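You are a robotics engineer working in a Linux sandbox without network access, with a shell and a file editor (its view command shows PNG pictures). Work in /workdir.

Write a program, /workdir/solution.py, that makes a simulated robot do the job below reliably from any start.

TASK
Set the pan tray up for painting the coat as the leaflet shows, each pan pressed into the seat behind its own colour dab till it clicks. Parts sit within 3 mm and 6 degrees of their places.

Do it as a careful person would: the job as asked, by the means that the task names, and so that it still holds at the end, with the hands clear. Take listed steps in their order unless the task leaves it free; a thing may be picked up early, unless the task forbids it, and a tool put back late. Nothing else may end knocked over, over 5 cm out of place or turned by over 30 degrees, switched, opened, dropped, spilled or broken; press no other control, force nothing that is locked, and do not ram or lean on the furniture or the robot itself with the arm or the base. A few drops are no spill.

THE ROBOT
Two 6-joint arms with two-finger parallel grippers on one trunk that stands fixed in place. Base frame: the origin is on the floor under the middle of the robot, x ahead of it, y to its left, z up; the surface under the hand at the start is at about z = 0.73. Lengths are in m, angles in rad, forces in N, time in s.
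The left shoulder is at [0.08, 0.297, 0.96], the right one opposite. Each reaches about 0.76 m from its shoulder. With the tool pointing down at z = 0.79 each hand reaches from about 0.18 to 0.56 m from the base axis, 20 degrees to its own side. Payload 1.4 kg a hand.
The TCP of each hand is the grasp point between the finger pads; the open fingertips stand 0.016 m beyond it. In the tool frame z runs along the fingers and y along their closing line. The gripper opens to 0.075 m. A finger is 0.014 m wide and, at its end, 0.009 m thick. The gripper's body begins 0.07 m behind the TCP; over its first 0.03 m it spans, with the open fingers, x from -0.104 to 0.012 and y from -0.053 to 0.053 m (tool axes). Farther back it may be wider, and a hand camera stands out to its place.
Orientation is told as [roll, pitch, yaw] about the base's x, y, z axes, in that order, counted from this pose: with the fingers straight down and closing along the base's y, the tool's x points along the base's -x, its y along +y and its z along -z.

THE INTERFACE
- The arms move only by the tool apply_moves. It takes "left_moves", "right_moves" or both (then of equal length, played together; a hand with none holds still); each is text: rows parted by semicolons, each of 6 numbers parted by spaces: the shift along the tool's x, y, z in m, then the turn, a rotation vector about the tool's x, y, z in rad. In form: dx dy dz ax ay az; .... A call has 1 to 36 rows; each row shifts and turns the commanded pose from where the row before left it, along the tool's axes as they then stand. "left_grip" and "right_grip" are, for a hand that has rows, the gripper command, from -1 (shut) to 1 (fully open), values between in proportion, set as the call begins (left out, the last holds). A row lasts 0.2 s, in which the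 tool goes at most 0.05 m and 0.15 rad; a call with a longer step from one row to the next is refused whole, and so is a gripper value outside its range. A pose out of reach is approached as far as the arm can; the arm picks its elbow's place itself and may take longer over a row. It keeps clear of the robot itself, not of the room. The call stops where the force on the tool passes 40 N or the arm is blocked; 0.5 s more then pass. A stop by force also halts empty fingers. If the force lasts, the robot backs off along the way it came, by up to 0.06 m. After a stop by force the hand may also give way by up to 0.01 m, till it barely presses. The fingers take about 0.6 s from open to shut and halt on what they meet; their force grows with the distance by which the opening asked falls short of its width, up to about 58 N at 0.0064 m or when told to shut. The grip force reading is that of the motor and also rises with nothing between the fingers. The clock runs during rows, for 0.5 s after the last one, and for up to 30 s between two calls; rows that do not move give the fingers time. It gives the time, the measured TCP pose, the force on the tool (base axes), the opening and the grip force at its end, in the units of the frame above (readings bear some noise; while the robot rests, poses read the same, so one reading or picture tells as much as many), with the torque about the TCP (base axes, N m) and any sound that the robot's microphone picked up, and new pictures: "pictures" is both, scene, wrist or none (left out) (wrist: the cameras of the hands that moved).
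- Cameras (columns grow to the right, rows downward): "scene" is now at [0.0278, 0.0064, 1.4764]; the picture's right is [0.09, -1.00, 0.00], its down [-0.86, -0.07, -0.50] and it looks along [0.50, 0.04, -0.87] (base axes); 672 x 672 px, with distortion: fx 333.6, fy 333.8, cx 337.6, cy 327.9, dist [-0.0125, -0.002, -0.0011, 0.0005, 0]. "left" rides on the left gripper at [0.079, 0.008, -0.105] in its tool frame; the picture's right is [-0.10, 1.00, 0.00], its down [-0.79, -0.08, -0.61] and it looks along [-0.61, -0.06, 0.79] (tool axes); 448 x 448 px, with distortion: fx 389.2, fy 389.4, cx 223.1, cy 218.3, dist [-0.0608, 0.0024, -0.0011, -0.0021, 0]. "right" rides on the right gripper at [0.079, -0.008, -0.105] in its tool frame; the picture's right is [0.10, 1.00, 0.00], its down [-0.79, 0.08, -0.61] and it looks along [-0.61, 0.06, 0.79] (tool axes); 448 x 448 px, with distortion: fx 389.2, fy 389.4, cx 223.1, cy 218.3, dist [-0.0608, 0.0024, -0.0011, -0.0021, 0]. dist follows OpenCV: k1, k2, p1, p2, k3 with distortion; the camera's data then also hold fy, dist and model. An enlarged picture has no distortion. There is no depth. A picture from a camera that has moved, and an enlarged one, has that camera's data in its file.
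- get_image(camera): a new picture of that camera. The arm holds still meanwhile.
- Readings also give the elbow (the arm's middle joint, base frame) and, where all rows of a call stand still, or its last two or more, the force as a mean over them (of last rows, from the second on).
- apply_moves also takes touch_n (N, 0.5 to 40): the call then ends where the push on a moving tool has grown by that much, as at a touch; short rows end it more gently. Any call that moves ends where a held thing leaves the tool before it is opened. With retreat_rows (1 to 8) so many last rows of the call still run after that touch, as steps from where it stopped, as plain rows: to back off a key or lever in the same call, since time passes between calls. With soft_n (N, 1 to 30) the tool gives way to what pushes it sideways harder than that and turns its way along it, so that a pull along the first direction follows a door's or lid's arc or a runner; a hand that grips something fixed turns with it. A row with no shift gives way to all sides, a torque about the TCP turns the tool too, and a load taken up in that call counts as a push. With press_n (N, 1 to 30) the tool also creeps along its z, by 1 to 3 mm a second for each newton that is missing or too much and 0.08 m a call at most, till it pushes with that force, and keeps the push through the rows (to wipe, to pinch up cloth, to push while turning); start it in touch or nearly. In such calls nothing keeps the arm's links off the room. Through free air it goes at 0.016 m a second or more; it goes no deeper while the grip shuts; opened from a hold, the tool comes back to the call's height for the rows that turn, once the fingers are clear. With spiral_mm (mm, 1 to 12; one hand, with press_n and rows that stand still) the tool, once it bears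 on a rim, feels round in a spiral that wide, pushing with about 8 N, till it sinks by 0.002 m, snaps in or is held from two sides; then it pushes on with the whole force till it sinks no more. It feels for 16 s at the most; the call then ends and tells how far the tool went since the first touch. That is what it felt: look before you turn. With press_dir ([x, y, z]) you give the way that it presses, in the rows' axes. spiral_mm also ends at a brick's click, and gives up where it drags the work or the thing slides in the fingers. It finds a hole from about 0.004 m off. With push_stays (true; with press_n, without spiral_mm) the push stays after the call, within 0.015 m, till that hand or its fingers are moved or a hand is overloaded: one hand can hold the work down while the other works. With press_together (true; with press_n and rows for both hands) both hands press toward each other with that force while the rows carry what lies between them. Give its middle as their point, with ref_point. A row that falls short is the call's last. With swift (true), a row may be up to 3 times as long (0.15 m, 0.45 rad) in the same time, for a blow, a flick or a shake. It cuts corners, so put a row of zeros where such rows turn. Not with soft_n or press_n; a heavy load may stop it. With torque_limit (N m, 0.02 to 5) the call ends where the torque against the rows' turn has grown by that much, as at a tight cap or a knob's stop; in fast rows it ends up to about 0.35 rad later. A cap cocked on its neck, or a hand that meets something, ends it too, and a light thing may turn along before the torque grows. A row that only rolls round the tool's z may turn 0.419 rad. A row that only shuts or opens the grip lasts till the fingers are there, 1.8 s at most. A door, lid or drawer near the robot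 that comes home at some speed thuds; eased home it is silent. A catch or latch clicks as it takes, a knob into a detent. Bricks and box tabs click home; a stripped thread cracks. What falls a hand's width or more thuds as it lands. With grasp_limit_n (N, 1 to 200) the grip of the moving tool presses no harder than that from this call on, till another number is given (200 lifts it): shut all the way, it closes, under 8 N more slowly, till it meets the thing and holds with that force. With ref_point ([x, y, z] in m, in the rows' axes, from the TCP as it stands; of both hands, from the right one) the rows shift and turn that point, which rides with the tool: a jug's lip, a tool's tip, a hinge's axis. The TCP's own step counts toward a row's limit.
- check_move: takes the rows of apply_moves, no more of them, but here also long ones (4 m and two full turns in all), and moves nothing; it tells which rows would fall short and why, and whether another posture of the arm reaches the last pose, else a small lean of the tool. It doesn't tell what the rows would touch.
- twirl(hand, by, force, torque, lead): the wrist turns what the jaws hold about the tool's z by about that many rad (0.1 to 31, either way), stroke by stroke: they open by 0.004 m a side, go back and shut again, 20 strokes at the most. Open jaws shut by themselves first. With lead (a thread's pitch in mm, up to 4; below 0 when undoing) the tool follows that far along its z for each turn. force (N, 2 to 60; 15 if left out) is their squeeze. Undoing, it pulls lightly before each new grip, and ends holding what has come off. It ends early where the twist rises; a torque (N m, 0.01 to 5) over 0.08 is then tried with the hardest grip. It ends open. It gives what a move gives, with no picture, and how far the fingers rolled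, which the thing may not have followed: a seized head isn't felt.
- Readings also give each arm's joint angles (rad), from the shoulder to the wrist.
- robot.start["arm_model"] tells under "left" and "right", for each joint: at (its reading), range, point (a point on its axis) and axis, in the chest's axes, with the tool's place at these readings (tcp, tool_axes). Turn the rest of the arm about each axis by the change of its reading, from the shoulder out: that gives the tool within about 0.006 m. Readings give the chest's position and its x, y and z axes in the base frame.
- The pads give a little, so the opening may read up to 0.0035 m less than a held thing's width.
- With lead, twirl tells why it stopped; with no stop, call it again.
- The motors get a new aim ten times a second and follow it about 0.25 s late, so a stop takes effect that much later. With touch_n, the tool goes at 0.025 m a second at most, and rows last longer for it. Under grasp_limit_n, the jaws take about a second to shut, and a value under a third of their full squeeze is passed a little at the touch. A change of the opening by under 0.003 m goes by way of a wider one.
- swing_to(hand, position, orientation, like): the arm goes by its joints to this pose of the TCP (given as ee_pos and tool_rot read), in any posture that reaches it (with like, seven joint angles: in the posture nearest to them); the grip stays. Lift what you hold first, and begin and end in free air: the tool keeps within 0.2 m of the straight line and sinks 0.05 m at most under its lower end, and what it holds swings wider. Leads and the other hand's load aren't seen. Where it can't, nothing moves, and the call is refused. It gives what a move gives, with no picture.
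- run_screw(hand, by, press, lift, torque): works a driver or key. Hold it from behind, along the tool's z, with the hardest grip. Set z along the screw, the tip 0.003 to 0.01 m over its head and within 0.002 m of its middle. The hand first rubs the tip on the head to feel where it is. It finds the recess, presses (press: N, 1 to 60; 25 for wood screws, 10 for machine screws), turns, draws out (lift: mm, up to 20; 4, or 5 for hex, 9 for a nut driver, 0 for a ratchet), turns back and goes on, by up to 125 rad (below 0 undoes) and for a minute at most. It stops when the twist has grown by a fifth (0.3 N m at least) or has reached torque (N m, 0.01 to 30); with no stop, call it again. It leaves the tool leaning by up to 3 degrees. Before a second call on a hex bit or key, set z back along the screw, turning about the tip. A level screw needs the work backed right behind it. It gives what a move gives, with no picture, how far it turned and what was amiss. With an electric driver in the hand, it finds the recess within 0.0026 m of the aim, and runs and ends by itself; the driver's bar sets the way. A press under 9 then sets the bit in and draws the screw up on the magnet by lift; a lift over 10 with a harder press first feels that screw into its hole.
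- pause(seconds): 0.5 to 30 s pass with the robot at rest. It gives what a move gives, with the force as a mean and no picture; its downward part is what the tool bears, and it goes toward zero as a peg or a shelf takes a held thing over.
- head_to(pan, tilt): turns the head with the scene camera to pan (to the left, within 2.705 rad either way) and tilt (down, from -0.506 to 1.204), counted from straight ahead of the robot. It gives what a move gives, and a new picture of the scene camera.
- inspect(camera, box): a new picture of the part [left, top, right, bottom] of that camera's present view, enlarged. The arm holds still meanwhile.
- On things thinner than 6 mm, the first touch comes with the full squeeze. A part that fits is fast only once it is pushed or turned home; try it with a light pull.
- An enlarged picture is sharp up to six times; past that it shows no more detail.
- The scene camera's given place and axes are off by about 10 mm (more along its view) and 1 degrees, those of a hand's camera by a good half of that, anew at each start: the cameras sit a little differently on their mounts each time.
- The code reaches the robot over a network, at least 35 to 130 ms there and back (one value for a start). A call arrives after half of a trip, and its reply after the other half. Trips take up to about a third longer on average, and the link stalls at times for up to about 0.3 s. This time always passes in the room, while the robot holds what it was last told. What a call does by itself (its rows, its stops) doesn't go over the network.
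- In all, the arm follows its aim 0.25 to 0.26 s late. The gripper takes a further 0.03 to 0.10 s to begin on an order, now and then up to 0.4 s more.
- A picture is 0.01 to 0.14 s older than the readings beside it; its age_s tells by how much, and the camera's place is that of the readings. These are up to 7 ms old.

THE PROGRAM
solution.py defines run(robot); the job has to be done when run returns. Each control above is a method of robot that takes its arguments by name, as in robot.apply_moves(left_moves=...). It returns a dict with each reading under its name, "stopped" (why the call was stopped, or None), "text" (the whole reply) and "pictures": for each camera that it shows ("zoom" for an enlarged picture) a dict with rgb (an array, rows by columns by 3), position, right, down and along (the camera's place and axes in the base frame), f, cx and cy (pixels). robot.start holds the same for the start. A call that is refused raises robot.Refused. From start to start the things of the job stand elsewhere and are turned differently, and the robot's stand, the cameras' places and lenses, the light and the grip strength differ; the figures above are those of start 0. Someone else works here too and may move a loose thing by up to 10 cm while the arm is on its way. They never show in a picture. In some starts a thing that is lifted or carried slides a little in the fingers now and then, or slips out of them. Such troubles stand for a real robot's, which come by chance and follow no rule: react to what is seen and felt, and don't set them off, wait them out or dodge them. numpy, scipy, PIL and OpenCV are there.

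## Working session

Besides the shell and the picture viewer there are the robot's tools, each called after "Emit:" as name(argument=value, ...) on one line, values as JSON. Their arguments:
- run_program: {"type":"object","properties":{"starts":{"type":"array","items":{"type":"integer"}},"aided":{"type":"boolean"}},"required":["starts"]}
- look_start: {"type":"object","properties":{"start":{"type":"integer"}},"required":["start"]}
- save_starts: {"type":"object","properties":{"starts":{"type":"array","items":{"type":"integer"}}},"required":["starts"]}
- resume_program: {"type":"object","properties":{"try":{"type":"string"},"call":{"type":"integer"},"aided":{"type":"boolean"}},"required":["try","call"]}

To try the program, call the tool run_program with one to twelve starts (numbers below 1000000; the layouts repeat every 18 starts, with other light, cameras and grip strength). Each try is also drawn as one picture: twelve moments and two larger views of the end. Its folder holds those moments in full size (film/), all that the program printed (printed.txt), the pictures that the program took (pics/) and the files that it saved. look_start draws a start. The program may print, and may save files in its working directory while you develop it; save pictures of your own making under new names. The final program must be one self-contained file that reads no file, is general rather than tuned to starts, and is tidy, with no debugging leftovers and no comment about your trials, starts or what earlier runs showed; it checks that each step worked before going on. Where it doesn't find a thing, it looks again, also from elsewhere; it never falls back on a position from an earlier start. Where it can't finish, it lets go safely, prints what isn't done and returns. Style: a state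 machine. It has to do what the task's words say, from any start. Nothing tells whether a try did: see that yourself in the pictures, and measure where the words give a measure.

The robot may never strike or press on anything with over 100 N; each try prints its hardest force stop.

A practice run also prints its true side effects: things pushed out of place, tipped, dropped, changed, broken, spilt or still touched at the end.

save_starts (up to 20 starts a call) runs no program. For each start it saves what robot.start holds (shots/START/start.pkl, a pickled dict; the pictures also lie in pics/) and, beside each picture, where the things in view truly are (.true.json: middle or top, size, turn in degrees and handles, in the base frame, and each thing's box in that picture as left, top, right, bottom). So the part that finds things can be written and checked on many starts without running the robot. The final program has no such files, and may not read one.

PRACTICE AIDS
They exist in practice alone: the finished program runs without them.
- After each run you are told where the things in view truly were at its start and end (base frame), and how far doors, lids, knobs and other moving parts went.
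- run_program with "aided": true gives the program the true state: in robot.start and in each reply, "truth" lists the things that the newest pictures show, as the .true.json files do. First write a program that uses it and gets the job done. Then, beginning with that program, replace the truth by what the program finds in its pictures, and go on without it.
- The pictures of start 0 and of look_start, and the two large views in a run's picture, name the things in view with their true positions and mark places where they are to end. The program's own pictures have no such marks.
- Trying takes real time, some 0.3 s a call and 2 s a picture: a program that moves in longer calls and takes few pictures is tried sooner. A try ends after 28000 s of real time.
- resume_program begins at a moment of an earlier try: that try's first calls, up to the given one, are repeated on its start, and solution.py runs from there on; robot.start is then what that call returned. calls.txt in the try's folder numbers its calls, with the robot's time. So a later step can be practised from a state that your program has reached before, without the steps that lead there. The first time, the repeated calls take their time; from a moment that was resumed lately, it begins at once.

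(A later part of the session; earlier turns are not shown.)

```bash
cd /workdir; cat src/p7*.py
```

```text
# ----------------------------------------------------------------------------- the state machine

# The head's pan and tilt, and the share of the tray's edges that must show from there.
HEAD_AIMS = [(0.0, 1.05, 0.86), (-0.15, 0.95, 0.8), (0.15, 1.15, 0.75), (0.0, 1.0, SURE)]
ZOOM_SPOTS = np.array([(0, 160, 0), (30, -290, 0)])         # on the mat
LOOKOUTS = [(-250, -1), (230, 1), (-20, 1), (-480, -1)]     # along the mat, and which arm looks from there
TRIES = 10                                  # mishaps with one part before it is given up
# The way along which a part that stands on the rim of its seat is slid: along the tool's x and y.
SWEEP = [(0, 0), (-1.5, 0), (1.5, 0), (0, 1), (0, -1), (-2, 0), (-4, 0), (-1, 0), (2, 0), (4, 0), (0, 0)]
ARM_ERROR = (10, 10, 6, 1.7, 1.7, 1.7)      # how far a hand may be from where it is thought to be
# How far a part may be from where it is thought to be in the tool frame.
JUST_GRASPED, CARRIED, SLID = (0.7, 0.7, 0.7, 1, 1, 1), (0.7, 0.1, 0.7, 0.15, 1, 0.15), (3, 0.3, 3, 0.3, 4, 0.3)
BRUSH_CARRIED, BRUSH_SLID = (0.3, 1.5, 0.1, 0.1, 0.3, 1.5), (0.3, 0.3, 3, 0.3, 4, 0.3)      # along and across it


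class Job:
    """Each state does one step, checks it, and gives the next state."""

    def __init__(self, robot):
        self.robot = robot
        self.arms = [Arm(name, robot.start, self.call) for name in ("left", "right")]
        self.world = self.part = self.leg = self.arm = None
        self.boxes = []                     # the parts of the scene camera's picture that are enlarged
        self.backdrops = []                 # those pictures at first, if every part was found in them
        self.mend = pose()                  # takes the scene camera's told pose to its true one
        self.fixes = None                   # what was known of the arm before it went for the part
        self.grip = None                    # the pose of the held part in the tool frame
        self.eased = False                  # whether the held part has been slid into its seat
        self.catches = 0                    # how many hold a pan, by the sounds
        self.mishaps = 0                    # since the last part went home
        self.surveyed = False               # whether the table was looked over since a part was last moved

    def run(self):
        state = self.start
        while state:
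            try:
                state = state()
            except Trouble as trouble:
                print(f"{self.part.name if self.part else 'Looking'}: {trouble}")
                self.mishaps += 1
                state = self.recover if self.world and self.mishaps < 3 * TRIES else self.finish

    def call(self, control, **arguments):
        """Uses a control of the robot, and listens: a pan snaps into its catch, and pops out of it."""
        try:
            reply = getattr(self.robot, control)(**arguments)
        except self.robot.Refused as refusal:
            raise Trouble(f"{control} was refused: {refusal}") from None
        for sound in re.findall("snap|pop", str(reply.get("heard"))) if self.arm else []:
            if sound == "pop":
                self.catches -= 1
                for part in self.world.parts:
                    part.fast = False
                    part.jarred |= norm(part.goal[:2, 3] - self.arm.tool[:2, 3]) < 55
                continue
            if self.part and self.part.shape is PAN:
                self.part.clicked, self.part.fast, self.part.jarred = True, True, False
            self.catches = min(self.catches + 1, len(self.clicked()))
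        return reply

    # States.

    def start(self):
        """Swings the arms out of the way, and finds the tray, the leaflet and the colour dabs."""
        for arm in self.arms:
            arm.follow([arm.rest])
        for pan, down, least in HEAD_AIMS:
            scene = View(self.call("head_to", pan=pan, tilt=down)["pictures"]["scene"])
            rough = find_tray(scene)
            self.boxes = [scene.box_round(spot, 135) for spot in apply(rough, ZOOM_SPOTS)]
            seen, support = refine_tray(self.zooms(rough), rough)
            if support < least:
                continue
            self.boxes = [scene.box_round(spot, 135) for spot in apply(seen, ZOOM_SPOTS)]
            tray = pose((*seen[:2, 3], MAT_TOP), Z * gap(pose(), seen)[5])
            self.mend = tray @ inv(seen)
            views = self.zooms(tray)
            self.world = World(tray, find_leaflet(views, tray), read_dabs(views[0], tray))
            self.world.search(views)
            self.backdrops = views if all(part.T is not None for part in self.world.parts) else []
            return self.choose
        return self.finish

    def survey(self):
        """Looks over the table again with the arms out of the way."""
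        world = self.world
        self.park()
        views = self.zooms(world.mat)
        world.follow_tray(views)
        for part in world.parts:
            if part.T is not None and not part.clicked:
                world.track(views, part)
        if self.part is None or self.part.tries < TRIES / 2:
            for view, earlier in zip(views, self.backdrops):
                view.erase_unchanged(earlier)
        world.search(views)
        self.surveyed = True
        return self.choose

    def seek(self):
        """Looks for a missing part with the hands' cameras."""
        world = self.world
        for along, side in LOOKOUTS:
            self.arm = next(arm for arm in self.arms if arm.side == side)
            self.park(but=self.arm)
            x, y, _ = world.mat[:3, 3]
            self.travel(pose((max(x - 170, 280), y + along, MAT_TOP + 170), DOWN), OPEN)
            view = self.arm.see()
            self.take_bearing(view)
            take_light(view, world.mat)
            view.hide(self.things(but=world.parts))
            world.search([view])
            if self.part.T is not None:
                break
        return self.choose

    def choose(self):
        """Takes the leaflet's next step, and plans how to carry its part. A loose pan comes first."""
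        self.part = self.leg = None
        if not all(arm.fixes for arm in self.arms):
            return self.calibrate
        due = self.doubted()[::-1] + [part for part in self.world.parts if not part.home]
        part = self.part = next((part for part in due if part.tries < TRIES), None)
        if part is None or part.shape is BRUSH and not self.world.rest.home:
            return self.finish if self.surveyed else self.survey
        if part.T is None:
            part.tries += 1
            return self.seek if self.surveyed and part.tries % 2 else self.survey
        if part.post:
            return self.revisit
        self.leg = plan_leg(self.world, self.arms, part)
        if self.leg is None:
            part.tries += 2
            raise Trouble("no hand can get hold of it")
        self.arm, self.fixes = self.leg.arm, self.leg.arm.fixes
        self.park(but=self.arm)
        return self.approach

    def calibrate(self):
        """Measures an arm's camera mount against its fingers, and the arm against the tray."""
        arm = self.arm = next(arm for arm in self.arms[::-1] if not arm.fixes)
        self.park(but=arm)
        base = SHOULDER * (1, arm.side, 0)
        x, y, _ = self.world.tray[:3, 3] - base
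        for nearer, aside in ((0, 0), (25, 4), (10, -5)):
            swing = pose(base, Z * (np.degrees(np.arctan2(y, x)) + aside * arm.side))
            self.travel(swing @ pose((min(np.hypot(x, y) - 50, 445) - nearer, 0, MAT_TOP + 90), DOWN), OPEN)
            view = arm.see()
            mount = find_mount(view, arm.mount, arm.width)
            if mount is None:
                continue
            arm.mount, view.camera = mount, arm.tool @ mount
            if any(self.take_bearing(view, doubt=doubt) for doubt in (1, 1.6, 2.2)):
                return self.choose
        raise Trouble(f"the {arm.name} hand's camera does not make out the fingers and the tray")

    def approach(self):
        """Brings the hand over the part and finds the part there. If it lies otherwise, the plan is void."""
        part, leg = self.part, self.leg
        self.travel(raised(leg.start @ leg.entry, 38), leg.opening)
        if not self.spot(reach=1):
            part.failed.append((self.arm, leg.start @ leg.entry))
            part.tries += 1
            return self.survey
        off = gap(leg.start, likest(part.shape, part.T, leg.start))
        otherwise = norm(off[:3]) > 4 or norm(off[3:]) > 6
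        if otherwise and part.tries % 2 == 0 or self.arm.leeway(leg.start @ leg.entry) < 0:
            part.tries += 1
            return self.choose
        return self.grasp

    def grasp(self):
        """Lowers the fingers round the part and shuts them."""
        arm, part, leg = self.arm, self.part, self.leg
        aim = likest(part.shape, part.T, leg.start) @ leg.entry
        tips = apply(aim, np.array([(7, 0, 16), (-7, 0, 16)]))[:, 2].min()
        up = Z - aim[:3, 1] * aim[2, 1]     # along the pads
        arm.attain(pose(up / up[2] * (apply(part.T, part.bulk)[:, 2].max() + 6 - tips)) @ aim, 2, 4)
        if not self.spot(reach=0.3):
            raise Trouble("it is not where it was")
        leg.start = likest(part.shape, part.T, leg.start)
        if abs(leg.entry[2, 1]) > 0.1:      # the upper finger must get over the wall first
            arm.attain(raised(leg.start @ leg.entry, 9), 2, 3)
        arm.attain(leg.start @ leg.entry, min(1.5, leg.play / 3), 0.9)
        miss = gap(inv(leg.entry), inv(arm.tool) @ leg.start)
        arm.grip(0)
        self.surveyed = False
        if abs(arm.width - leg.width + 1.5) > 4:
            raise Trouble("the fingers did not close on it")
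        self.grip, part.T, self.eased = moved(inv(leg.hold), miss * (1, 0, 1, 0, 1, 0)), None, False
        return self.carry

    def carry(self):
        """Lifts the part, sees how it sits in the fingers, and takes it to over its next place."""
        arm, leg = self.arm, self.leg
        arm.lift(18)
        self.feel(arm.see(), JUST_GRASPED)
        self.travel(self.seating())
        return self.line_up if leg.last else self.set_down

    def line_up(self):
        """Steers the part to just over its seat, by pictures that show both."""
        arm, part = self.arm, self.part
        for attempt in range(8):
            off = (self.off_seat() - np.r_[Z * (part.depth + 5), 0, 0, 0]) / (1 if attempt < 5 else 1.7)
            if norm(off[:2]) < 2.5 and abs(off[2]) < 4.5 and norm(off[3:]) < 2.5:
                return self.press
            if not arm.steer(raised(self.seating(), part.depth + 5), 1.2, 3):
                arm.lift(6)
        raise Trouble("it does not line up with its seat")

    def press(self):
        """Lowers the part into its seat. A pan is pressed till it clicks; the others only drop in."""
        arm, part = self.arm, self.part
        arm.sink(self.seating(), 18 if part.shape is PAN else 14, 12)
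        off = np.zeros(6) if part.fast or self.eased else self.off_seat()
        sunk = off[2] < 0.8 and norm(off[:2]) < 2.2 if part.shape is PAN else off[2] < 2.8
        arm.relax(9 if part.fast else 4)
        if not (sunk or part.fast):
            return self.ease_in
        return self.centre if part.shape is BRUSH else self.release

    def ease_in(self):
        """Slides the part lightly over the rim that it stands on, by pictures, till it drops into its seat."""
        arm, part = self.arm, self.part
        heights, rims = [self.off_seat()[2]], [arm.tool[2, 3]]
        sight = (arm.tool @ self.grip - arm.tool @ arm.mount)[:3, 3]
        for spot in SWEEP:
            for _ in range(8):
                height, rim = np.median(heights), np.median(rims)
                # The camera tells a part's distance poorly, but the rim's height is known.
                bias = sight[:2] / sight[2] * np.clip(height - part.depth, -4, 4)
                by = gap(arm.tool, self.seating())
                way = by[:2] + bias + arm.tool[:2, :2] @ spot
                if norm(way) < 0.5 or arm.lead[:2] @ way > 12 * norm(way):
                    break
                step = way * np.clip(0.7, 1.2 / norm(way), 2.5 / norm(way))
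                arm.nudge(np.r_[step, np.clip(-5 - arm.lead[2], -2, 2), 0.5 * by[3:]])
                heights.append(self.off_seat()[2])
                rims.append(arm.tool[2, 3])
                if part.fast or rims[-1] < rim - min(height, part.depth) / 2:
                    self.eased = True
                    arm.nudge(-0.7 * arm.lead * (1, 1, 0, 0, 0, 0))
                    return self.press
        raise Trouble("it does not go into its seat")

    def centre(self):
        """Slides a brush along in its notches, by pictures, till its middle is at its place."""
        along = self.leg.end[:3, 0]
        for _ in range(6):
            off = self.off_seat()[:3] @ along
            if abs(off) < 0.8:
                break
            self.arm.nudge(np.r_[-along * np.clip(off, -1.5, 1.5), 0, 0, 0])
        return self.release

    def set_down(self):
        """Stands the part on the mat."""
        arm, part, leg = self.arm, self.part, self.leg
        self.feel(arm.see())
        aim = leg.end @ inv(self.grip)
        arm.follow([raised(aim, 10)], 10)
        arm.sink(aim, 12, 10)
        arm.relax(4)
        part.relays += 1
        part.clicked = part.fast = False
        return self.release

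    def release(self):
        """Opens the fingers as far as there is room, and draws them up clear of the part."""
        arm, part, leg = self.arm, self.part, self.leg
        obstacles = self.world.obstacles()
        tool = leg.end @ inv(self.grip)
        room = [clearance(obstacles, raised(tool, 2)[None], hand_cloud(leg.width + 2 * play), 2)[0] for play in PLAYS]
        part.T, self.grip = leg.end, None
        arm.grip(leg.width + 2 * max(play for play, left in zip(PLAYS, room) if left >= min(room[0], 1.5)))
        self.withdraw()
        return self.check if leg.last else self.survey

    def revisit(self):
        """Goes back for a close look at a part that may have left its seat."""
        self.arm, tool = self.part.post
        self.park(but=self.arm)
        self.travel(tool, OPEN)
        return self.check

    def check(self):
        """Sees whether the part sits in its seat."""
        arm, part = self.arm, self.part
        view = arm.see()
        known = self.take_bearing(view)
        T, support = self.find(view, 2)
        seen, part.post = known and support > SURE, (arm, arm.tool)
        part.crooked = norm(part.off_goal(T)[3:])
        part.home = part.clicked and part not in self.doubted() if part.shape is PAN else seen and part.sits(T)
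        if part.home:
            part.T, self.mishaps = part.goal, 0
        elif part.shape is PAN and (part.sits(T, 2) if seen else part.clicked):
            return self.secure
        else:
            print(f"{part.name}: it does not sit in its seat")
            part.T, part.post, part.clicked = T if support > SURE else None, None, False
            part.tries += 1
        return self.choose

    def secure(self):
        """Presses on a pan in its seat with the shut fingertips. If it was loose, it clicks."""
        arm, part = self.arm, self.part
        aim = plan_push(self.world, arm, part)
        self.travel(raised(aim, 20), PUSH_OPENING)
        if not self.take_bearing(arm.see()):
            raise Trouble("the hand's camera does not make out the tray")
        arm.attain(raised(aim, 6), 2, 3)
        arm.sink(aim, 22, 14)
        arm.relax(4)
        part.home = part.fast = part.clicked = part.fast or part.clicked and part.crooked < 3
        part.jarred = False
        part.tries += 1
        if self.catches < len(self.clicked()) and not self.doubted():
            part = max(self.clicked(), key=lambda pan: pan.crooked)
            part.home = part.fast = part.clicked = False
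        if not part.clicked:
            print(f"{part.name}: it does not click, and is to be set in anew")
            part.post = None
        self.withdraw()
        return self.choose

    def recover(self):
        """Frees the hand after a mishap: what it still holds is stood on the mat."""
        arm, part, leg = self.arm, self.part, self.leg
        if part:
            part.tries += 1
        if self.holding():
            if part.fast:
                return self.release
            part.failed.append((arm, leg.end @ leg.hold))
            arm.lift(18)
            self.leg = plan_put_down(self.world, part, leg, self.grip)
            self.travel(self.leg.end @ inv(self.grip))
            return self.set_down
        if leg and self.grip is None:
            part.failed.append((arm, leg.start @ leg.entry))
            arm.fixes = self.fixes
        self.grip = None
        if arm:
            self.let_go()
        return self.survey

    def finish(self):
        """Clears the hands away and tells what is left undone."""
        if self.world is None:
            print("Not done: the tray was not found.")
            return None
        try:
            if self.arm:
                self.let_go()
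            self.park()
        except Trouble as trouble:
            print(f"Not done: the arms are not parked; {trouble}")
        for part in self.world.parts:
            if not part.home:
                print(f"Not done: {part.name} is not in its place.")
        if self.catches < len(self.clicked()):
            print("Not done: a pan has popped out of its catch.")
        return None

    # Helpers.

    def holding(self):
        return self.grip is not None and self.arm.width > max(self.leg.width - 5, 1)

    def clicked(self):
        return [part for part in self.world.parts if part.clicked]

    def doubted(self):
        """The pans that may be loose: those by the hand at a pop, and any other while a catch is still open."""
        return [part for part in self.clicked() if part.jarred or not part.fast and self.catches < len(self.clicked())]

    def zooms(self, mat):
        """Enlarged pictures of the scene camera that together show the table."""
        views = []
        for box in self.boxes:
            view = View(self.call("inspect", camera="scene", box=box)["pictures"]["zoom"])
            view.camera = self.mend @ view.told
            take_light(view, mat)
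            views.append(view)
        return views

    def park(self, but=None):
        for arm in self.arms:
            if arm is not but and norm(arm.tool[:3, 3] - arm.rest[:3, 3]) > 40:
                arm.follow(arm.route(arm.rest, self.world.obstacles(), hand_cloud(arm.width), 18))

    def travel(self, goal, opening=None):
        """Takes the hand, and what it holds, to a pose or as near over it as is safe."""
        arm = self.arm
        if self.grip is None:
            cloud, margin = np.r_[hand_cloud(arm.width), hand_cloud(opening)], 18
        else:
            cloud, margin = np.r_[hand_cloud(arm.width), np.insert(apply(self.grip, self.part.bulk), 3, 0, axis=1)], 12
        arm.follow(arm.route(goal, self.world.obstacles(), cloud, margin), opening=opening)

    def seating(self):
        """The tool's pose that puts the part, as it now sits in the fingers, in its next place."""
        tool = (self.leg.end @ inv(self.grip))[None]
        room = clearance(self.world.obstacles(), tool, hand_cloud(self.leg.width + 2), 1)[0]
        if self.arm.leeway(tool)[0] < -2 or room < -1.5:
            raise Trouble("it sits badly in the fingers")
        return tool[0]

    def off_seat(self):
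        """The shift and turn from its seat to the held part, by a picture that shows both."""
        view = self.arm.see()
        self.feel(view)
        if not self.take_bearing(view) and not self.take_bearing(view, doubt=1.6):
            raise Trouble("the hand's camera does not make out the tray")
        return gap(self.leg.end, self.arm.tool @ self.grip)

    def withdraw(self):
        """Draws the hand straight up from between the parts."""
        arm = self.arm
        clear = arm.tool[2, 3] + 26
        for _ in range(3):
            if arm.tool[2, 3] < clear:
                arm.lift(clear + 5 - arm.tool[2, 3])

    def let_go(self):
        """Opens shut fingers, after lowering what they hold till it stands, and draws a low hand up."""
        arm = self.arm
        if self.grip is not None:
            arm.sink(arm.tool, 12, 10)
        arm.relax(4)
        if arm.opening == 0 and arm.width > 1:
            arm.grip(arm.width + 7)
        if arm.tool[2, 3] < MAT_TOP + 70:
            self.withdraw()

    def things(self, but):
        """The hand and the parts, as (pose, shape), save for some parts."""
        arm = self.arm
        found = [(arm.tool, hand_shape(arm.width + 3))]
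        found += [(part.T, part.shape) for part in self.world.parts if part.T is not None and part not in but]
        if self.grip is not None and self.part not in but:
            found.append((arm.tool @ self.grip, self.part.shape))
        return found

    def take_bearing(self, view, stands=False, doubt=1):
        """Learns where the hand truly is from the tray, or the brush stands, if the picture shows them well."""
        arm, world = self.arm, self.world
        seated = [part for part in world.parts if part.home]
        tray = TRAY.holding([(part.seat, part.shape) for part in seated])
        shape, known, least = (STANDS, world.mat, 0.6) if stands else (tray, world.tray, max(arm.clarity - 0.2, 0.58))
        view.hide(self.things(but=seated))
        T, support, _ = locate(view, shape, known, doubt * np.array(ARM_ERROR))
        if support > least:
            arm.learn(known @ inv(T) @ arm.tool)
            arm.clarity += 0 if stands else (support - arm.clarity) / 4
            view.camera = arm.tool @ arm.mount
        return support > least

    def find(self, view, reach):
        """The part's pose and its support, in a picture whose camera's place is well known."""
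        part = self.part
        view.hide(self.things(but=[part]))
        seated = norm(part.off_goal(part.T)[:3]) < 12
        if part.shape is BRUSH:
            T = likest(BRUSH, pose((*part.T[:2, 3], part.goal[2, 3]), part.T[:3, :3]), part.T) if seated else part.T
            return locate(view, BRUSH, T, (reach, reach, 0.1, 0.1, 0.1, 2))[:2]
        return locate(view, part.look.sunk(part.depth) if seated else part.look, part.T, (reach, reach, 4, 5, 5, 5))[:2]

    def spot(self, reach):
        """Whether the part is under the hand. With no better landmark near, it tells where the hand truly is."""
        arm, part, world = self.arm, self.part, self.world
        view, place = arm.see(), part.T[:2, 3]
        on_stands = part.shape is BRUSH and part.T[2, 3] > MAT_TOP + 10
        if self.take_bearing(view) if world.on_tray(part.T) else on_stands and self.take_bearing(view, stands=True):
            part.T, support = self.find(view, 5 * reach)
        else:
            view.hide(self.things(but=[part]))
            lean = 7 if world.uneven(part, part.T) else 1.5
            for doubt in (reach, 1.8 * reach):
                seen, support, _ = locate(view, part.look, part.T, doubt * np.array((10, 10, 6, lean, lean, 6)))
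                if support > SURE:
                    break
            if norm(seen[:2, 3] - place) > 12:
                if not part.tries:
                    return False
                take_light(view, world.mat)
                support *= world.misfit(view, part, seen) < 3 and norm(gap(seen, part.T)[:3]) < 40
            if support > SURE:
                part.T = world.laid(part, pose((*place, 0), seen[:3, :3]))
                arm.learn(part.T @ inv(seen) @ arm.tool)
        if support <= SURE:
            part.T = None
            part.sought.append(place)
        return support > SURE

    def feel(self, view, spread=CARRIED):
        """Measures how the held part sits in the fingers, and so follows it if it slides."""
        arm, part = self.arm, self.part
        if not self.holding():
            raise Trouble("it has slipped from the fingers")
        view.hide(self.things(but=[part]))
        held, look, wider, axes = arm.tool @ self.grip, part.look, SLID, arm.tool[:3, :3]
        if part.shape is BRUSH:
            spread, wider, axes = BRUSH_CARRIED, BRUSH_SLID, levelled(BRUSH, held)[:3, :3]
        elif norm((off := part.off_goal(held))[:2]) < 3:
            look = look.sunk(min(part.depth + off[2], part.depth))
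        seen, support, _ = fit([view], look, held, spread, frame=axes)
        if support < 0.8:
            slid, better, _ = locate(view, look, held, wider, axes)
            seen = slid if better > support + 0.13 else seen
        self.grip = inv(arm.tool) @ seen


def run(robot):
    Job(robot).run()
```

```bash
cd /workdir; cat src/p5*.py src/p6*.py
```

```text
# ---------------------------------------------------------------------------------- the arms

SHOULDER, WRIST, LONGEST = np.array([60.0, 300, 960]), np.array([-44, 0, -166.3]), 508.0
CAMERA = np.array([79.0, 8, -105])
# A finger widens in steps: its place along the tool's z, how far back it reaches along x, and its thickness.
FINGER = [(16, -7, 9), (10, -9, 9), (4.3, -31.5, 10), (-3, -31.5, 10), (-10.7, -45, 17), (-18, -45, 18),
          (-25, -59, 20), (-40, -73, 24), (-55, -87, 29)]
DOWN = np.diag([-1.0, 1, -1])
OPEN = 75.0
STILL = "0 0 0 0 0 0"


class Trouble(Exception):
    """A step did not work."""


def posture(side, T):
    """For a tool pose, or a stack: the arm's swing, its wrist's place out and up, and the wrist's angles."""
    x, y, z = np.moveaxis(T[..., :3, :3], -2, 0)
    wrist = T[..., :3, 3] + T[..., :3, :3] @ WRIST - SHOULDER * (1, side, 1)
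    swing = np.arctan2(wrist[..., 1:2], wrist[..., :1])
    ahead, aside = np.cos(swing) * x + np.sin(swing) * y, np.cos(swing) * y - np.sin(swing) * x
    pitch = np.arctan2(ahead[..., 2:], z[..., 2:]) % (2 * np.pi)
    first = np.cos(pitch) * ahead - np.sin(pitch) * z
    return np.concatenate([swing, norm(wrist[..., :2], axis=-1, keepdims=True) - 20 - 74 * np.sin(pitch),
                           wrist[..., 2:] - 74 * np.cos(pitch), pitch, -np.arcsin(aside[..., 2:].clip(-1, 1)),
                           np.arctan2(-first[..., 1:2], first[..., :1])], -1)


def tools_in(side, postures):
    """The tool poses of a stack of postures."""
    swing, out, up, pitch, yaw, roll = postures.T
    radius = out + 20 + 74 * np.sin(pitch)
    T = np.tile(np.eye(4), (len(postures), 1, 1))
    T[:, :3, :3] = (Rotation.from_euler("ZYX", np.c_[swing, pitch, yaw])
                    * Rotation.from_rotvec(np.outer(roll, Z))).as_matrix()
    T[:, :3, 3] = (np.c_[radius * np.cos(swing), radius * np.sin(swing), up + 74 * np.cos(pitch)]
                   + SHOULDER * (1, side, 1) - T[:, :3, :3] @ WRIST)
    return T


def slack(postures):
    """How far postures are from the arm's nearest limit, in degrees or, for its stretch, in mm."""
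    swing, out, up, pitch, yaw, roll = np.moveaxis(postures, -1, 0)
    stretch = np.hypot(out, up)
    bend = np.arccos(((stretch ** 2 - 264 ** 2 - 252.2 ** 2) / (2 * 264 * 252.2)).clip(-1, 1))
    shoulder = np.arctan2(out, up) - np.arctan2(252.2 * np.sin(bend), 264 + 252.2 * np.cos(bend))
    elbow = bend + 0.24
    left = [1.9 - abs(swing), 1.5 + shoulder, 3.0 - elbow, 1.53 - abs(pitch - shoulder - elbow),
            1.53 - abs(yaw), 2.05 - abs(roll)]
    return np.minimum(np.degrees(np.min(left, axis=0)), LONGEST - stretch)


def hand_cloud(opening):
    """Points over the hand in the tool frame, each with the room that it asks for."""
    points = [(x, side * (opening / 2 + out), z, max(0, -z / 20)) for z, back, thick in FINGER for side in (1, -1)
              for out in (0, thick) for x in np.linspace(back, 7 if z > 10 else 8.5, int(3.5 - back / 12))]
    points += [(x, y, z, 9) for z, half in ((-72, 53), (-105, 70)) for y in np.linspace(-half, half, 7)
               for x in np.linspace(-102, 10, 6) if z > -100 or x in (-102, 10)]
    points += [(83, y, -110, 20) for y in (-8, 8)] + [(x, 0, -112, 22) for x in (30, 55)] + [(*WRIST, 50)]
    return np.array(points, float)


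def clearance(obstacles, poses, cloud, enough):
    """For each of a stack of poses, how far the cloud that it carries stays from the obstacles, up to enough."""
    points = (poses[:, :3, :3] @ cloud[:, :3].T + poses[:, :3, 3:]).transpose(1, 2, 0).astype(np.float32)
    low, high = points.min(2) - cloud[:, 3] - enough, points.max(2) + cloud[:, 3] + enough
    least = np.full(len(poses), float(enough))
    for T, half, is_round in obstacles:
        extent = abs(T[:3, :3]) @ half
        near = ((low.T < T[:3, 3] + extent) & (high.T > T[:3, 3] - extent)).all(1)
        if near.any():
            back = inv(T).astype(np.float32)
            local = abs(np.tensordot(back[:3, :3], points[:, near], 1) + back[:3, 3, None, None])
            if is_round:
                local[0], local[1] = np.hypot(local[0], local[1]), 0
            beyond = local - np.float32(half)[:, None, None]
            distance = np.sqrt((beyond.clip(0) ** 2).sum(0)) + beyond.max(0).clip(None, 0)
            least = np.minimum(least, (distance - cloud[near, 3:]).min(0))
    return least


class Arm:
    """One arm, with what its camera has taught about where the hand truly is."""

    def __init__(self, name, start, call):
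        self.name, self.call = name, call
        self.side = 1 if name == "left" else -1
        self.fixes = []                     # (posture, shift and turn from the read wrist to the true one)
        self.clarity = 0.87                 # the share of the tray's edges that its camera makes out as a rule
        self.opening = OPEN                 # as last ordered
        self.lead = np.zeros(6)             # how far small moves have put the command ahead of the tool
        self.note(start)
        told = inv(self.read) @ View(start["pictures"][name]).told
        self.mount = pose(CAMERA * (1, self.side, 1), told[:3, :3])
        self.rest = pose((220, 450 * self.side, 980), DOWN)

    def note(self, reply):
        turn = Rotation.from_euler("xyz", reply[self.name + "_tool_rot"]).as_matrix()
        self.read = pose(1000 * np.array(reply[self.name + "_ee_pos"]), turn @ DOWN)
        self.width = 1000 * reply[self.name + "_width"]
        self.reply = reply

    def apart(self, T):
        """How far the arm's posture at a pose, or at each of a stack, is from that of each fix."""
        here, known = (np.reshape(postures, (-1, 6)) / (1, 250, 250, 1, 1, 2)
                       for postures in (posture(self.side, T), [fix[0] for fix in self.fixes]))
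        return cdist(here, known).reshape(T.shape[:-2] + (len(known),))

    def error(self, T):
        if not self.fixes:
            return np.zeros(6)
        weights = 1 / (self.apart(T) ** 2 + 0.02 ** 2) ** 2
        return weights / weights.sum(-1, keepdims=True) @ [fix[1] for fix in self.fixes]

    @property
    def tool(self):
        return self.true_for(self.read)

    def true_for(self, reading):
        return moved(reading @ pose(WRIST), self.error(reading)) @ pose(-WRIST)

    def reading_for(self, T, rounds=3):
        reading = T
        for _ in range(rounds):
            reading = moved(T @ pose(WRIST), -self.error(reading)) @ pose(-WRIST)
        return reading

    def learn(self, tool):
        """Notes where the tool truly is now."""
        self.fixes = [fix for fix, apart in zip(self.fixes, self.apart(self.read)) if apart > 0.15]
        self.fixes.append((posture(self.side, self.read), gap(self.read @ pose(WRIST), tool @ pose(WRIST))))

    def leeway(self, tools):
        """How far true tool poses are from the arm's limits, and the camera from looking at the robot's plate."""
        tools = self.reading_for(tools, 1)
        return np.minimum(slack(posture(self.side, tools)), (tools @ self.mount)[..., 0, 3] - ROBOT_FRONT + 4)

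    def within_reach(self, T):
        """A tool pose, drawn in so far that the elbow stays bent: a straight arm misreads its force."""
        swing, out, up = posture(self.side, self.reading_for(T))[:3]
        excess = max(out - np.sqrt((LONGEST + 2) ** 2 - up ** 2), 0)
        return pose(-excess * np.array([np.cos(swing), np.sin(swing), 0])) @ T

    def order(self, rows, opening=None, **orders):
        orders[self.name + "_moves"] = ";".join(rows)
        if opening is not None:
            orders[self.name + "_grip"] = float(2 * min(opening / OPEN, 1) - 1)
            self.opening = opening
        self.note(self.call("apply_moves", **orders))
        return self.reply

    def rows_through(self, readings, stride):
        rows, here = [], self.read
        for there in readings:
            step = gap(pose(), inv(here) @ there)
            count = int(max(norm(step[:3]) / stride, norm(step[3:]) / 7)) + 1
            for k in range(count):
                shift = pose(turn=-step[3:] * k / count)[:3, :3] @ step[:3] / count
                rows.append(" ".join(f"{value:.6f}" for value in np.r_[shift / 1000, np.radians(step[3:] / count)]))
            here = there
        return rows

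    def follow(self, path, stride=35, opening=None):
        """Takes the tool through a list of true poses."""
        rows = self.rows_through([self.reading_for(self.within_reach(T)) for T in path], stride)
        self.lead = np.zeros(6)
        for first in range(0, len(rows), 35):
            if self.order(rows[first:first + 35] + [STILL], opening)["stopped"]:
                raise Trouble(f"the {self.name} arm was stopped: {self.reply['stopped']}")
            opening = None

    def nudge(self, by):
        """A small move. What the soft joints leave undone of it adds to the command's lead."""
        aim, lead = self.within_reach(moved(self.tool, by)), self.lead
        self.follow([aim], 10)
        self.lead = lead + gap(self.tool, aim)

    def relax(self, left):
        """Takes the command's lead back till so much is left, so that the hand bears on little."""
        lead = norm(self.lead[:3])
        if lead > left + 2:
            self.nudge((left / lead - 1) * self.lead)

    def lift(self, height):
        """Draws the hand straight up."""
        self.follow([moved(self.tool, np.r_[Z * height - self.lead[:3], -self.lead[3:]])], 8)

    def steer(self, T, across, upright):
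        """Takes the tool to a nearby pose, mends what the joints' friction leaves undone, and tells if it got there."""
        for step in range(14):
            miss = gap(self.tool, T)
            if norm(miss[:2]) < across and abs(miss[2]) < upright and norm(miss[3:]) < 1.2:
                return True
            if norm(self.lead[:3]) > 18:
                break
            self.nudge(miss * (0.55 if norm(miss[:3]) < 5 else 0.9))
            across, upright = across + 0.03 * step, upright + 0.03 * step
        return norm(gap(self.tool, T)[:3]) < 4

    def attain(self, T, across, upright):
        if not self.steer(T, across, upright):
            raise Trouble(f"the {self.name} hand does not get to its aim")

    def sink(self, T, lead, force):
        """Lowers the tool along the plumb line of a pose till something clicks or bears it."""
        for _ in range(30):
            bears = -self.lead[2] > lead or self.reply[self.name + "_contact_force"][2] > force
            if bears or "snap" in str(self.reply.get("heard")):
                return
            by = 0.55 * gap(self.tool, T)
            by[2] = -2.0 if self.lead[2] > -9 else -3.0
            self.nudge(by)

    def grip(self, opening):
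        self.order([STILL], opening)

    def route(self, goal, obstacles, cloud, margin):
        """The lowest way that keeps a cloud of points clear, to a pose at or above a goal."""
        start, aim = self.read, self.reading_for(goal)
        ends = posture(self.side, np.array([start, aim]))
        turn = np.degrees(abs(ends[1] - ends[0])[[0, 3, 4, 5]].max())
        part = np.linspace(0, 1, int(max(norm(gap(start, aim)[:3]) / 22, turn / 6)) + 2)
        slope = start[2, 3] + part * (aim[2, 3] - start[2, 3])
        best = None
        for lift, pull in itertools.product(range(0, 161, 8), (0, 60, -50, 130)):
            postures = np.linspace(*ends, len(part))
            postures[:, 1] -= pull * np.sin(np.pi * part)
            postures[:, 2] += np.maximum(slope, slope.min() + lift) - tools_in(self.side, postures)[:, 2, 3]
            postures[:, 1] = np.minimum(postures[:, 1], np.sqrt(LONGEST ** 2 - postures[:, 2] ** 2))
            path = np.array([self.true_for(T) for T in tools_in(self.side, postures)])
            room = min(clearance(obstacles, path, cloud, margin).min(), margin + 2 + 2 * slack(postures)[1:].min())
            if best is None or room > best[0] + 1:
                best = room, list(path)
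            if room >= margin:
                break
        room, path = best
        if room < 0:
            raise Trouble(f"the {self.name} arm has no free way")
        lower = np.array([raised(goal, height) for height in np.linspace(path[-1][2, 3] - goal[2, 3], 0, 20)])
        clear = np.cumprod(clearance(obstacles, lower, cloud, margin) >= room).sum()
        return path + list(lower[1:clear][-1:])

    def see(self):
        """The hand camera's picture. It comes with a row at rest, whose reply also tells of a late sound."""
        picture = self.order([STILL], pictures="wrist")["pictures"][self.name]
        return View(picture, self.tool @ self.mount)


# ---------------------------------------------------------------------------------- planning

PLAYS = (1.8, 2.8, 4, 6)                    # how far each finger may open to let go
PICK_PLAYS = np.array((7, 3.5, 2.2))        # and to get round a part
SEAT_WEIGHT, MAT_WEIGHT = 2.5, 0.5          # how much an awkward hand counts there
RELAY_COST = 4.0
PUSH_OPENING = 4.0
STRAINED = 9.0                              # a pick that costs more calls for the finer holds
# The part of a shape that the pads may bear on, and the axes along which they close, with a cost.
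PINCHES = {PAN: (PAN.half, [(Y, 0), (X, 0.5)]), REST: (REST.half, [(Y, 0), (X, 1.5)]),
           DIPPER: ((4, 19, 15), [(Y, 0)]), DISH: ((4, 26, 9), [(Y, 0)]), BRUSH: ((40, 5, 3), [(Y, 0)])}
# A wall's distance from the middle, its width between flat pads, and how the tool may lean along it.
WALLS = {DIPPER: (17.5, 3.5, (-15, 0, 15)), REST: (0, 8, range(-50, 51, 10))}
# The tool's pose on a part and the width between the pads: once shut, and as the fingers go round it.
HOLD = np.dtype([("pose", float, (4, 4)), ("width", float), ("entry", float, (4, 4)), ("gape", float),
                 ("cost", float), ("skew", float), ("start", float, (4, 4)), ("play", float)])


@functools.cache
def holds_of(shape, fine):
    """The ways to pinch a shape. A scant pinch costs more; skew is how far it lies beside the middle."""
    face, axes = PINCHES[shape]
    pad = np.array([(x, 0, z) for x in np.arange(-6.5, 7) for z in np.arange(-7.5, 16)])
    grid = ((range(0, 360, 5), range(-8, 9, 4), range(-16, 10, 2)) if fine
            else (range(0, 360, 10), [0], np.arange(-6, 10, 1.25)))
    found = []
    for (axis, extra), angle, aside, depth in itertools.product(axes, *grid):
        H = spin(Z, 90 * axis[0]) @ spin(Y, angle) @ pose((aside, 0, depth - 16))
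        touched = apply(H, pad)
        touched = touched[(abs(touched) <= face).all(1)]
        if len(touched) > 25:
            middle, width = touched.mean(0), 2 * shape.half @ axis
            cost = extra + 2 * np.log(250 / len(touched)) + norm(middle[:2]) / 8
            # The thin brush rest may be met at a slant: it swivels as the pads close.
            for slant in (0, 13, -13, 26, -26) if fine and shape is REST and axis is Y and H[2, 2] < 0 else [0]:
                entry = pose(middle, Z * slant) @ pose(-middle) @ H
                found.append((H, width, entry, width + 0.8 * abs(slant), cost + abs(slant) / 4, norm(middle[:2]), pose(), 0))
    return np.array(found + (tipping_holds(shape) if fine and shape in WALLS else []), HOLD)


def tipping_holds(shape):
    """Pinches on top of a wall that is met at a tilt, for a longer reach: the part tips as the pads close."""
    out, width, leans = WALLS[shape]
    found = []
    for yaw, lean, tip, depth in itertools.product((0, 180), leans, range(15, 56, 5), (15, 12, 9)):
        middle = np.array([0, out, shape.half[2] - depth / 2])
        H = pose(middle, Z * yaw) @ spin(Y, 180 + lean) @ pose((0, 0, depth / 2 - 16))
        entry = pose(middle, -X * tip) @ pose(-middle) @ H
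        found.append((H, width, entry, width + depth * tip // 60, 45 / depth + tip / 6, out, pose(), 0))
    return found


class Leg:
    """One carry of a part: with this arm and hold, from one pose of the part to another."""

    def __init__(self, cost, arm, pick, end, last):
        self.cost, self.arm, self.pick, self.end, self.last = cost, arm, pick, end, last
        self.hold, self.width, self.entry, self.start, self.play = pick[["pose", "width", "entry", "start", "play"]][0]
        self.opening = min(pick["gape"][0] + 2 * self.play, OPEN)


def efforts(arm, part, holds, T, obstacles, play, entering=False):
    """For each hold of a part at a pose: its cost, and the look-alike pose that suits it best."""
    poses, widths = (holds["entry"], holds["gape"]) if entering else (holds["pose"], holds["width"])
    alike = T @ np.array(part.shape.same)
    tools = alike[:, None] @ poses
    room = arm.leeway(tools).clip(-1)
    lean, eye = 180 - tilt(tools), tools[..., 2, :3] @ CAMERA
    cost = 10 * np.exp(-room / 6) + (lean / 25) ** 2 + ((90 - eye).clip(0) / 40) ** 2
    for tool in (tool for failed_arm, tool in part.failed if failed_arm is arm):
        near = norm(tools[..., :3, 3] - tool[:3, 3], axis=-1) < 25
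        cost += 3 * near * (np.sum(tools[..., :3, :3] * tool[:3, :3], axis=(-2, -1)) > 2.95)
    cost[(room < 0) | (lean > 62) | (cost > cost.min(0) + 4)] = np.inf
    for width in np.unique(widths):
        live = np.isfinite(cost) & (widths == width)
        if live.any():
            clear = clearance(obstacles, tools[live], hand_cloud(width + 2 * play), 7).clip(0)
            cost[live] += np.where(clear > 0.8, 4 * np.exp(-clear / 1.5), np.inf)
    return cost.min(0), alike[cost.argmin(0)]


def cheapest(holds, count):
    return holds[np.argsort(holds["cost"])[:count]]


def picks(arm, part, obstacles, fine):
    """The holds with the cost of taking a part up by them, its look-alike pose and each finger's play."""
    holds = holds_of(part.shape, fine).copy()
    costs, starts = map(np.array, zip(*(efforts(arm, part, holds, part.T, obstacles, play, True) for play in PICK_PLAYS)))
    costs += 14 / PICK_PLAYS[:, None] - 2
    choice = costs.argmin(0), np.arange(len(holds))
    holds["cost"] += costs[choice]
    holds["start"], holds["play"] = starts[choice], PICK_PLAYS[choice[0]]
    return cheapest(holds, 400)


def carrying(arm, part, holds, T, obstacles, last):
    """The cheapest carry to a pose by one of these holds."""
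    cost, ends = efforts(arm, part, holds, T, obstacles, PLAYS[0] if last else PICK_PLAYS[0])
    totals = holds["cost"] + (SEAT_WEIGHT * cost + (holds["skew"] / 5) ** 2 if last else MAT_WEIGHT * cost)
    k = totals.argmin()
    return Leg(totals[k], arm, holds[[k]], ends[k], last)


def landings(world, part, obstacles, stance):
    """Poses of a part at roomy places on the mat, handy for both arms."""
    spots = np.array([world.mat @ pose((x, y, 0)) for x in range(-150, 136, 15) for y in range(-320, 321, 20)])
    standing = [(T, np.add(half, Z * 40), is_round) for T, half, is_round in obstacles[2:]]
    room = clearance(standing, spots, np.array([[0, 0, 0, part.shape.half.max()]]), 30)
    merit = room - 0.06 * norm(spots[:, :2, 3] - (380, 0), axis=1)
    chosen = []
    for k in np.argsort(-merit):
        if room[k] > 6 and len(chosen) < 7 and all(norm(spots[k] - other) > 60 for other in chosen):
            chosen.append(spots[k])
    height = -apply(stance, part.bulk)[:, 2].min()
    yaws = range(0, 360 if stance[2, 2] < 0.5 or part.shape is BRUSH else 1 if part.shape.round else 180, 30)
    return [spot @ pose(Z * height, Z * yaw) @ stance for spot in chosen for yaw in yaws]


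def plan_leg(world, arms, part):
    """The best next carry: home if one hold serves well for that, else to a spot on the mat."""
    obstacles = world.obstacles(but=part)
    for fine in (False, True):
        taking = {arm: picks(arm, part, obstacles, fine) for arm in arms}
        easiest = min(holds["cost"][0] for holds in taking.values())
        if easiest < STRAINED:
            break
    legs = [carrying(arm, part, holds, part.goal, obstacles, True) for arm, holds in taking.items()]
    seating = {arm: holds_of(part.shape, False).copy() for arm in arms}
    for arm, holds in seating.items():
        holds["cost"] += SEAT_WEIGHT * efforts(arm, part, holds, part.goal, obstacles, PLAYS[0])[0]
    detour = RELAY_COST + 2 * part.relays
    if min(leg.cost for leg in legs) > easiest + detour + min(holds["cost"].min() for holds in seating.values()):
        for T in landings(world, part, obstacles, pose()):
            onward = min(((holds := cheapest(seating[arm], 100))["cost"]
                          + efforts(arm, part, holds, T, obstacles, PICK_PLAYS[0])[0]).min() for arm in arms)
            for arm, holds in taking.items():
                legs.append(carrying(arm, part, holds, T, obstacles, False))
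                legs[-1].cost += detour + onward
    if tilt(part.T) > 135 and part.shape is not BRUSH:      # upside down: first onto its side
        legs = [carrying(arm, part, holds, T, obstacles, False) for arm, holds in taking.items()
                for T in landings(world, part, obstacles, part.shape.stances[1])]
    return best_of(legs)


def plan_put_down(world, part, leg, grip):
    """A carry that frees the hand of what it holds: to the mat, or else back to where it was."""
    obstacles, hold = world.obstacles(but=part), leg.pick.copy()
    hold["pose"] = inv(grip)
    legs = [carrying(leg.arm, part, hold, T, obstacles, False) for T in landings(world, part, obstacles, pose())]
    return best_of(legs) or Leg(0, leg.arm, hold, leg.start, False)


def plan_push(world, arm, part):
    """A tool pose with the lowest spot of the shut fingertips on the middle of a seated pan."""
    pushes = np.zeros(22, HOLD)
    pushes["pose"] = [pose(Z * PAN.half[2], Z * yaw) @ spin(Y, 180 + lean) @ pose((7 * np.sign(lean), 0, -16))
                      for yaw in (0, 90) for lean in range(-50, 51, 10)]
    pushes["width"] = PUSH_OPENING
    leg = best_of([carrying(arm, part, pushes, part.goal, world.obstacles(but=part), True)])
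    if leg is None:
        raise Trouble("the fingertips cannot get at it")
    return leg.end @ leg.hold


def best_of(legs):
    return min((leg for leg in legs if np.isfinite(leg.cost)), key=lambda leg: leg.cost, default=None)
```

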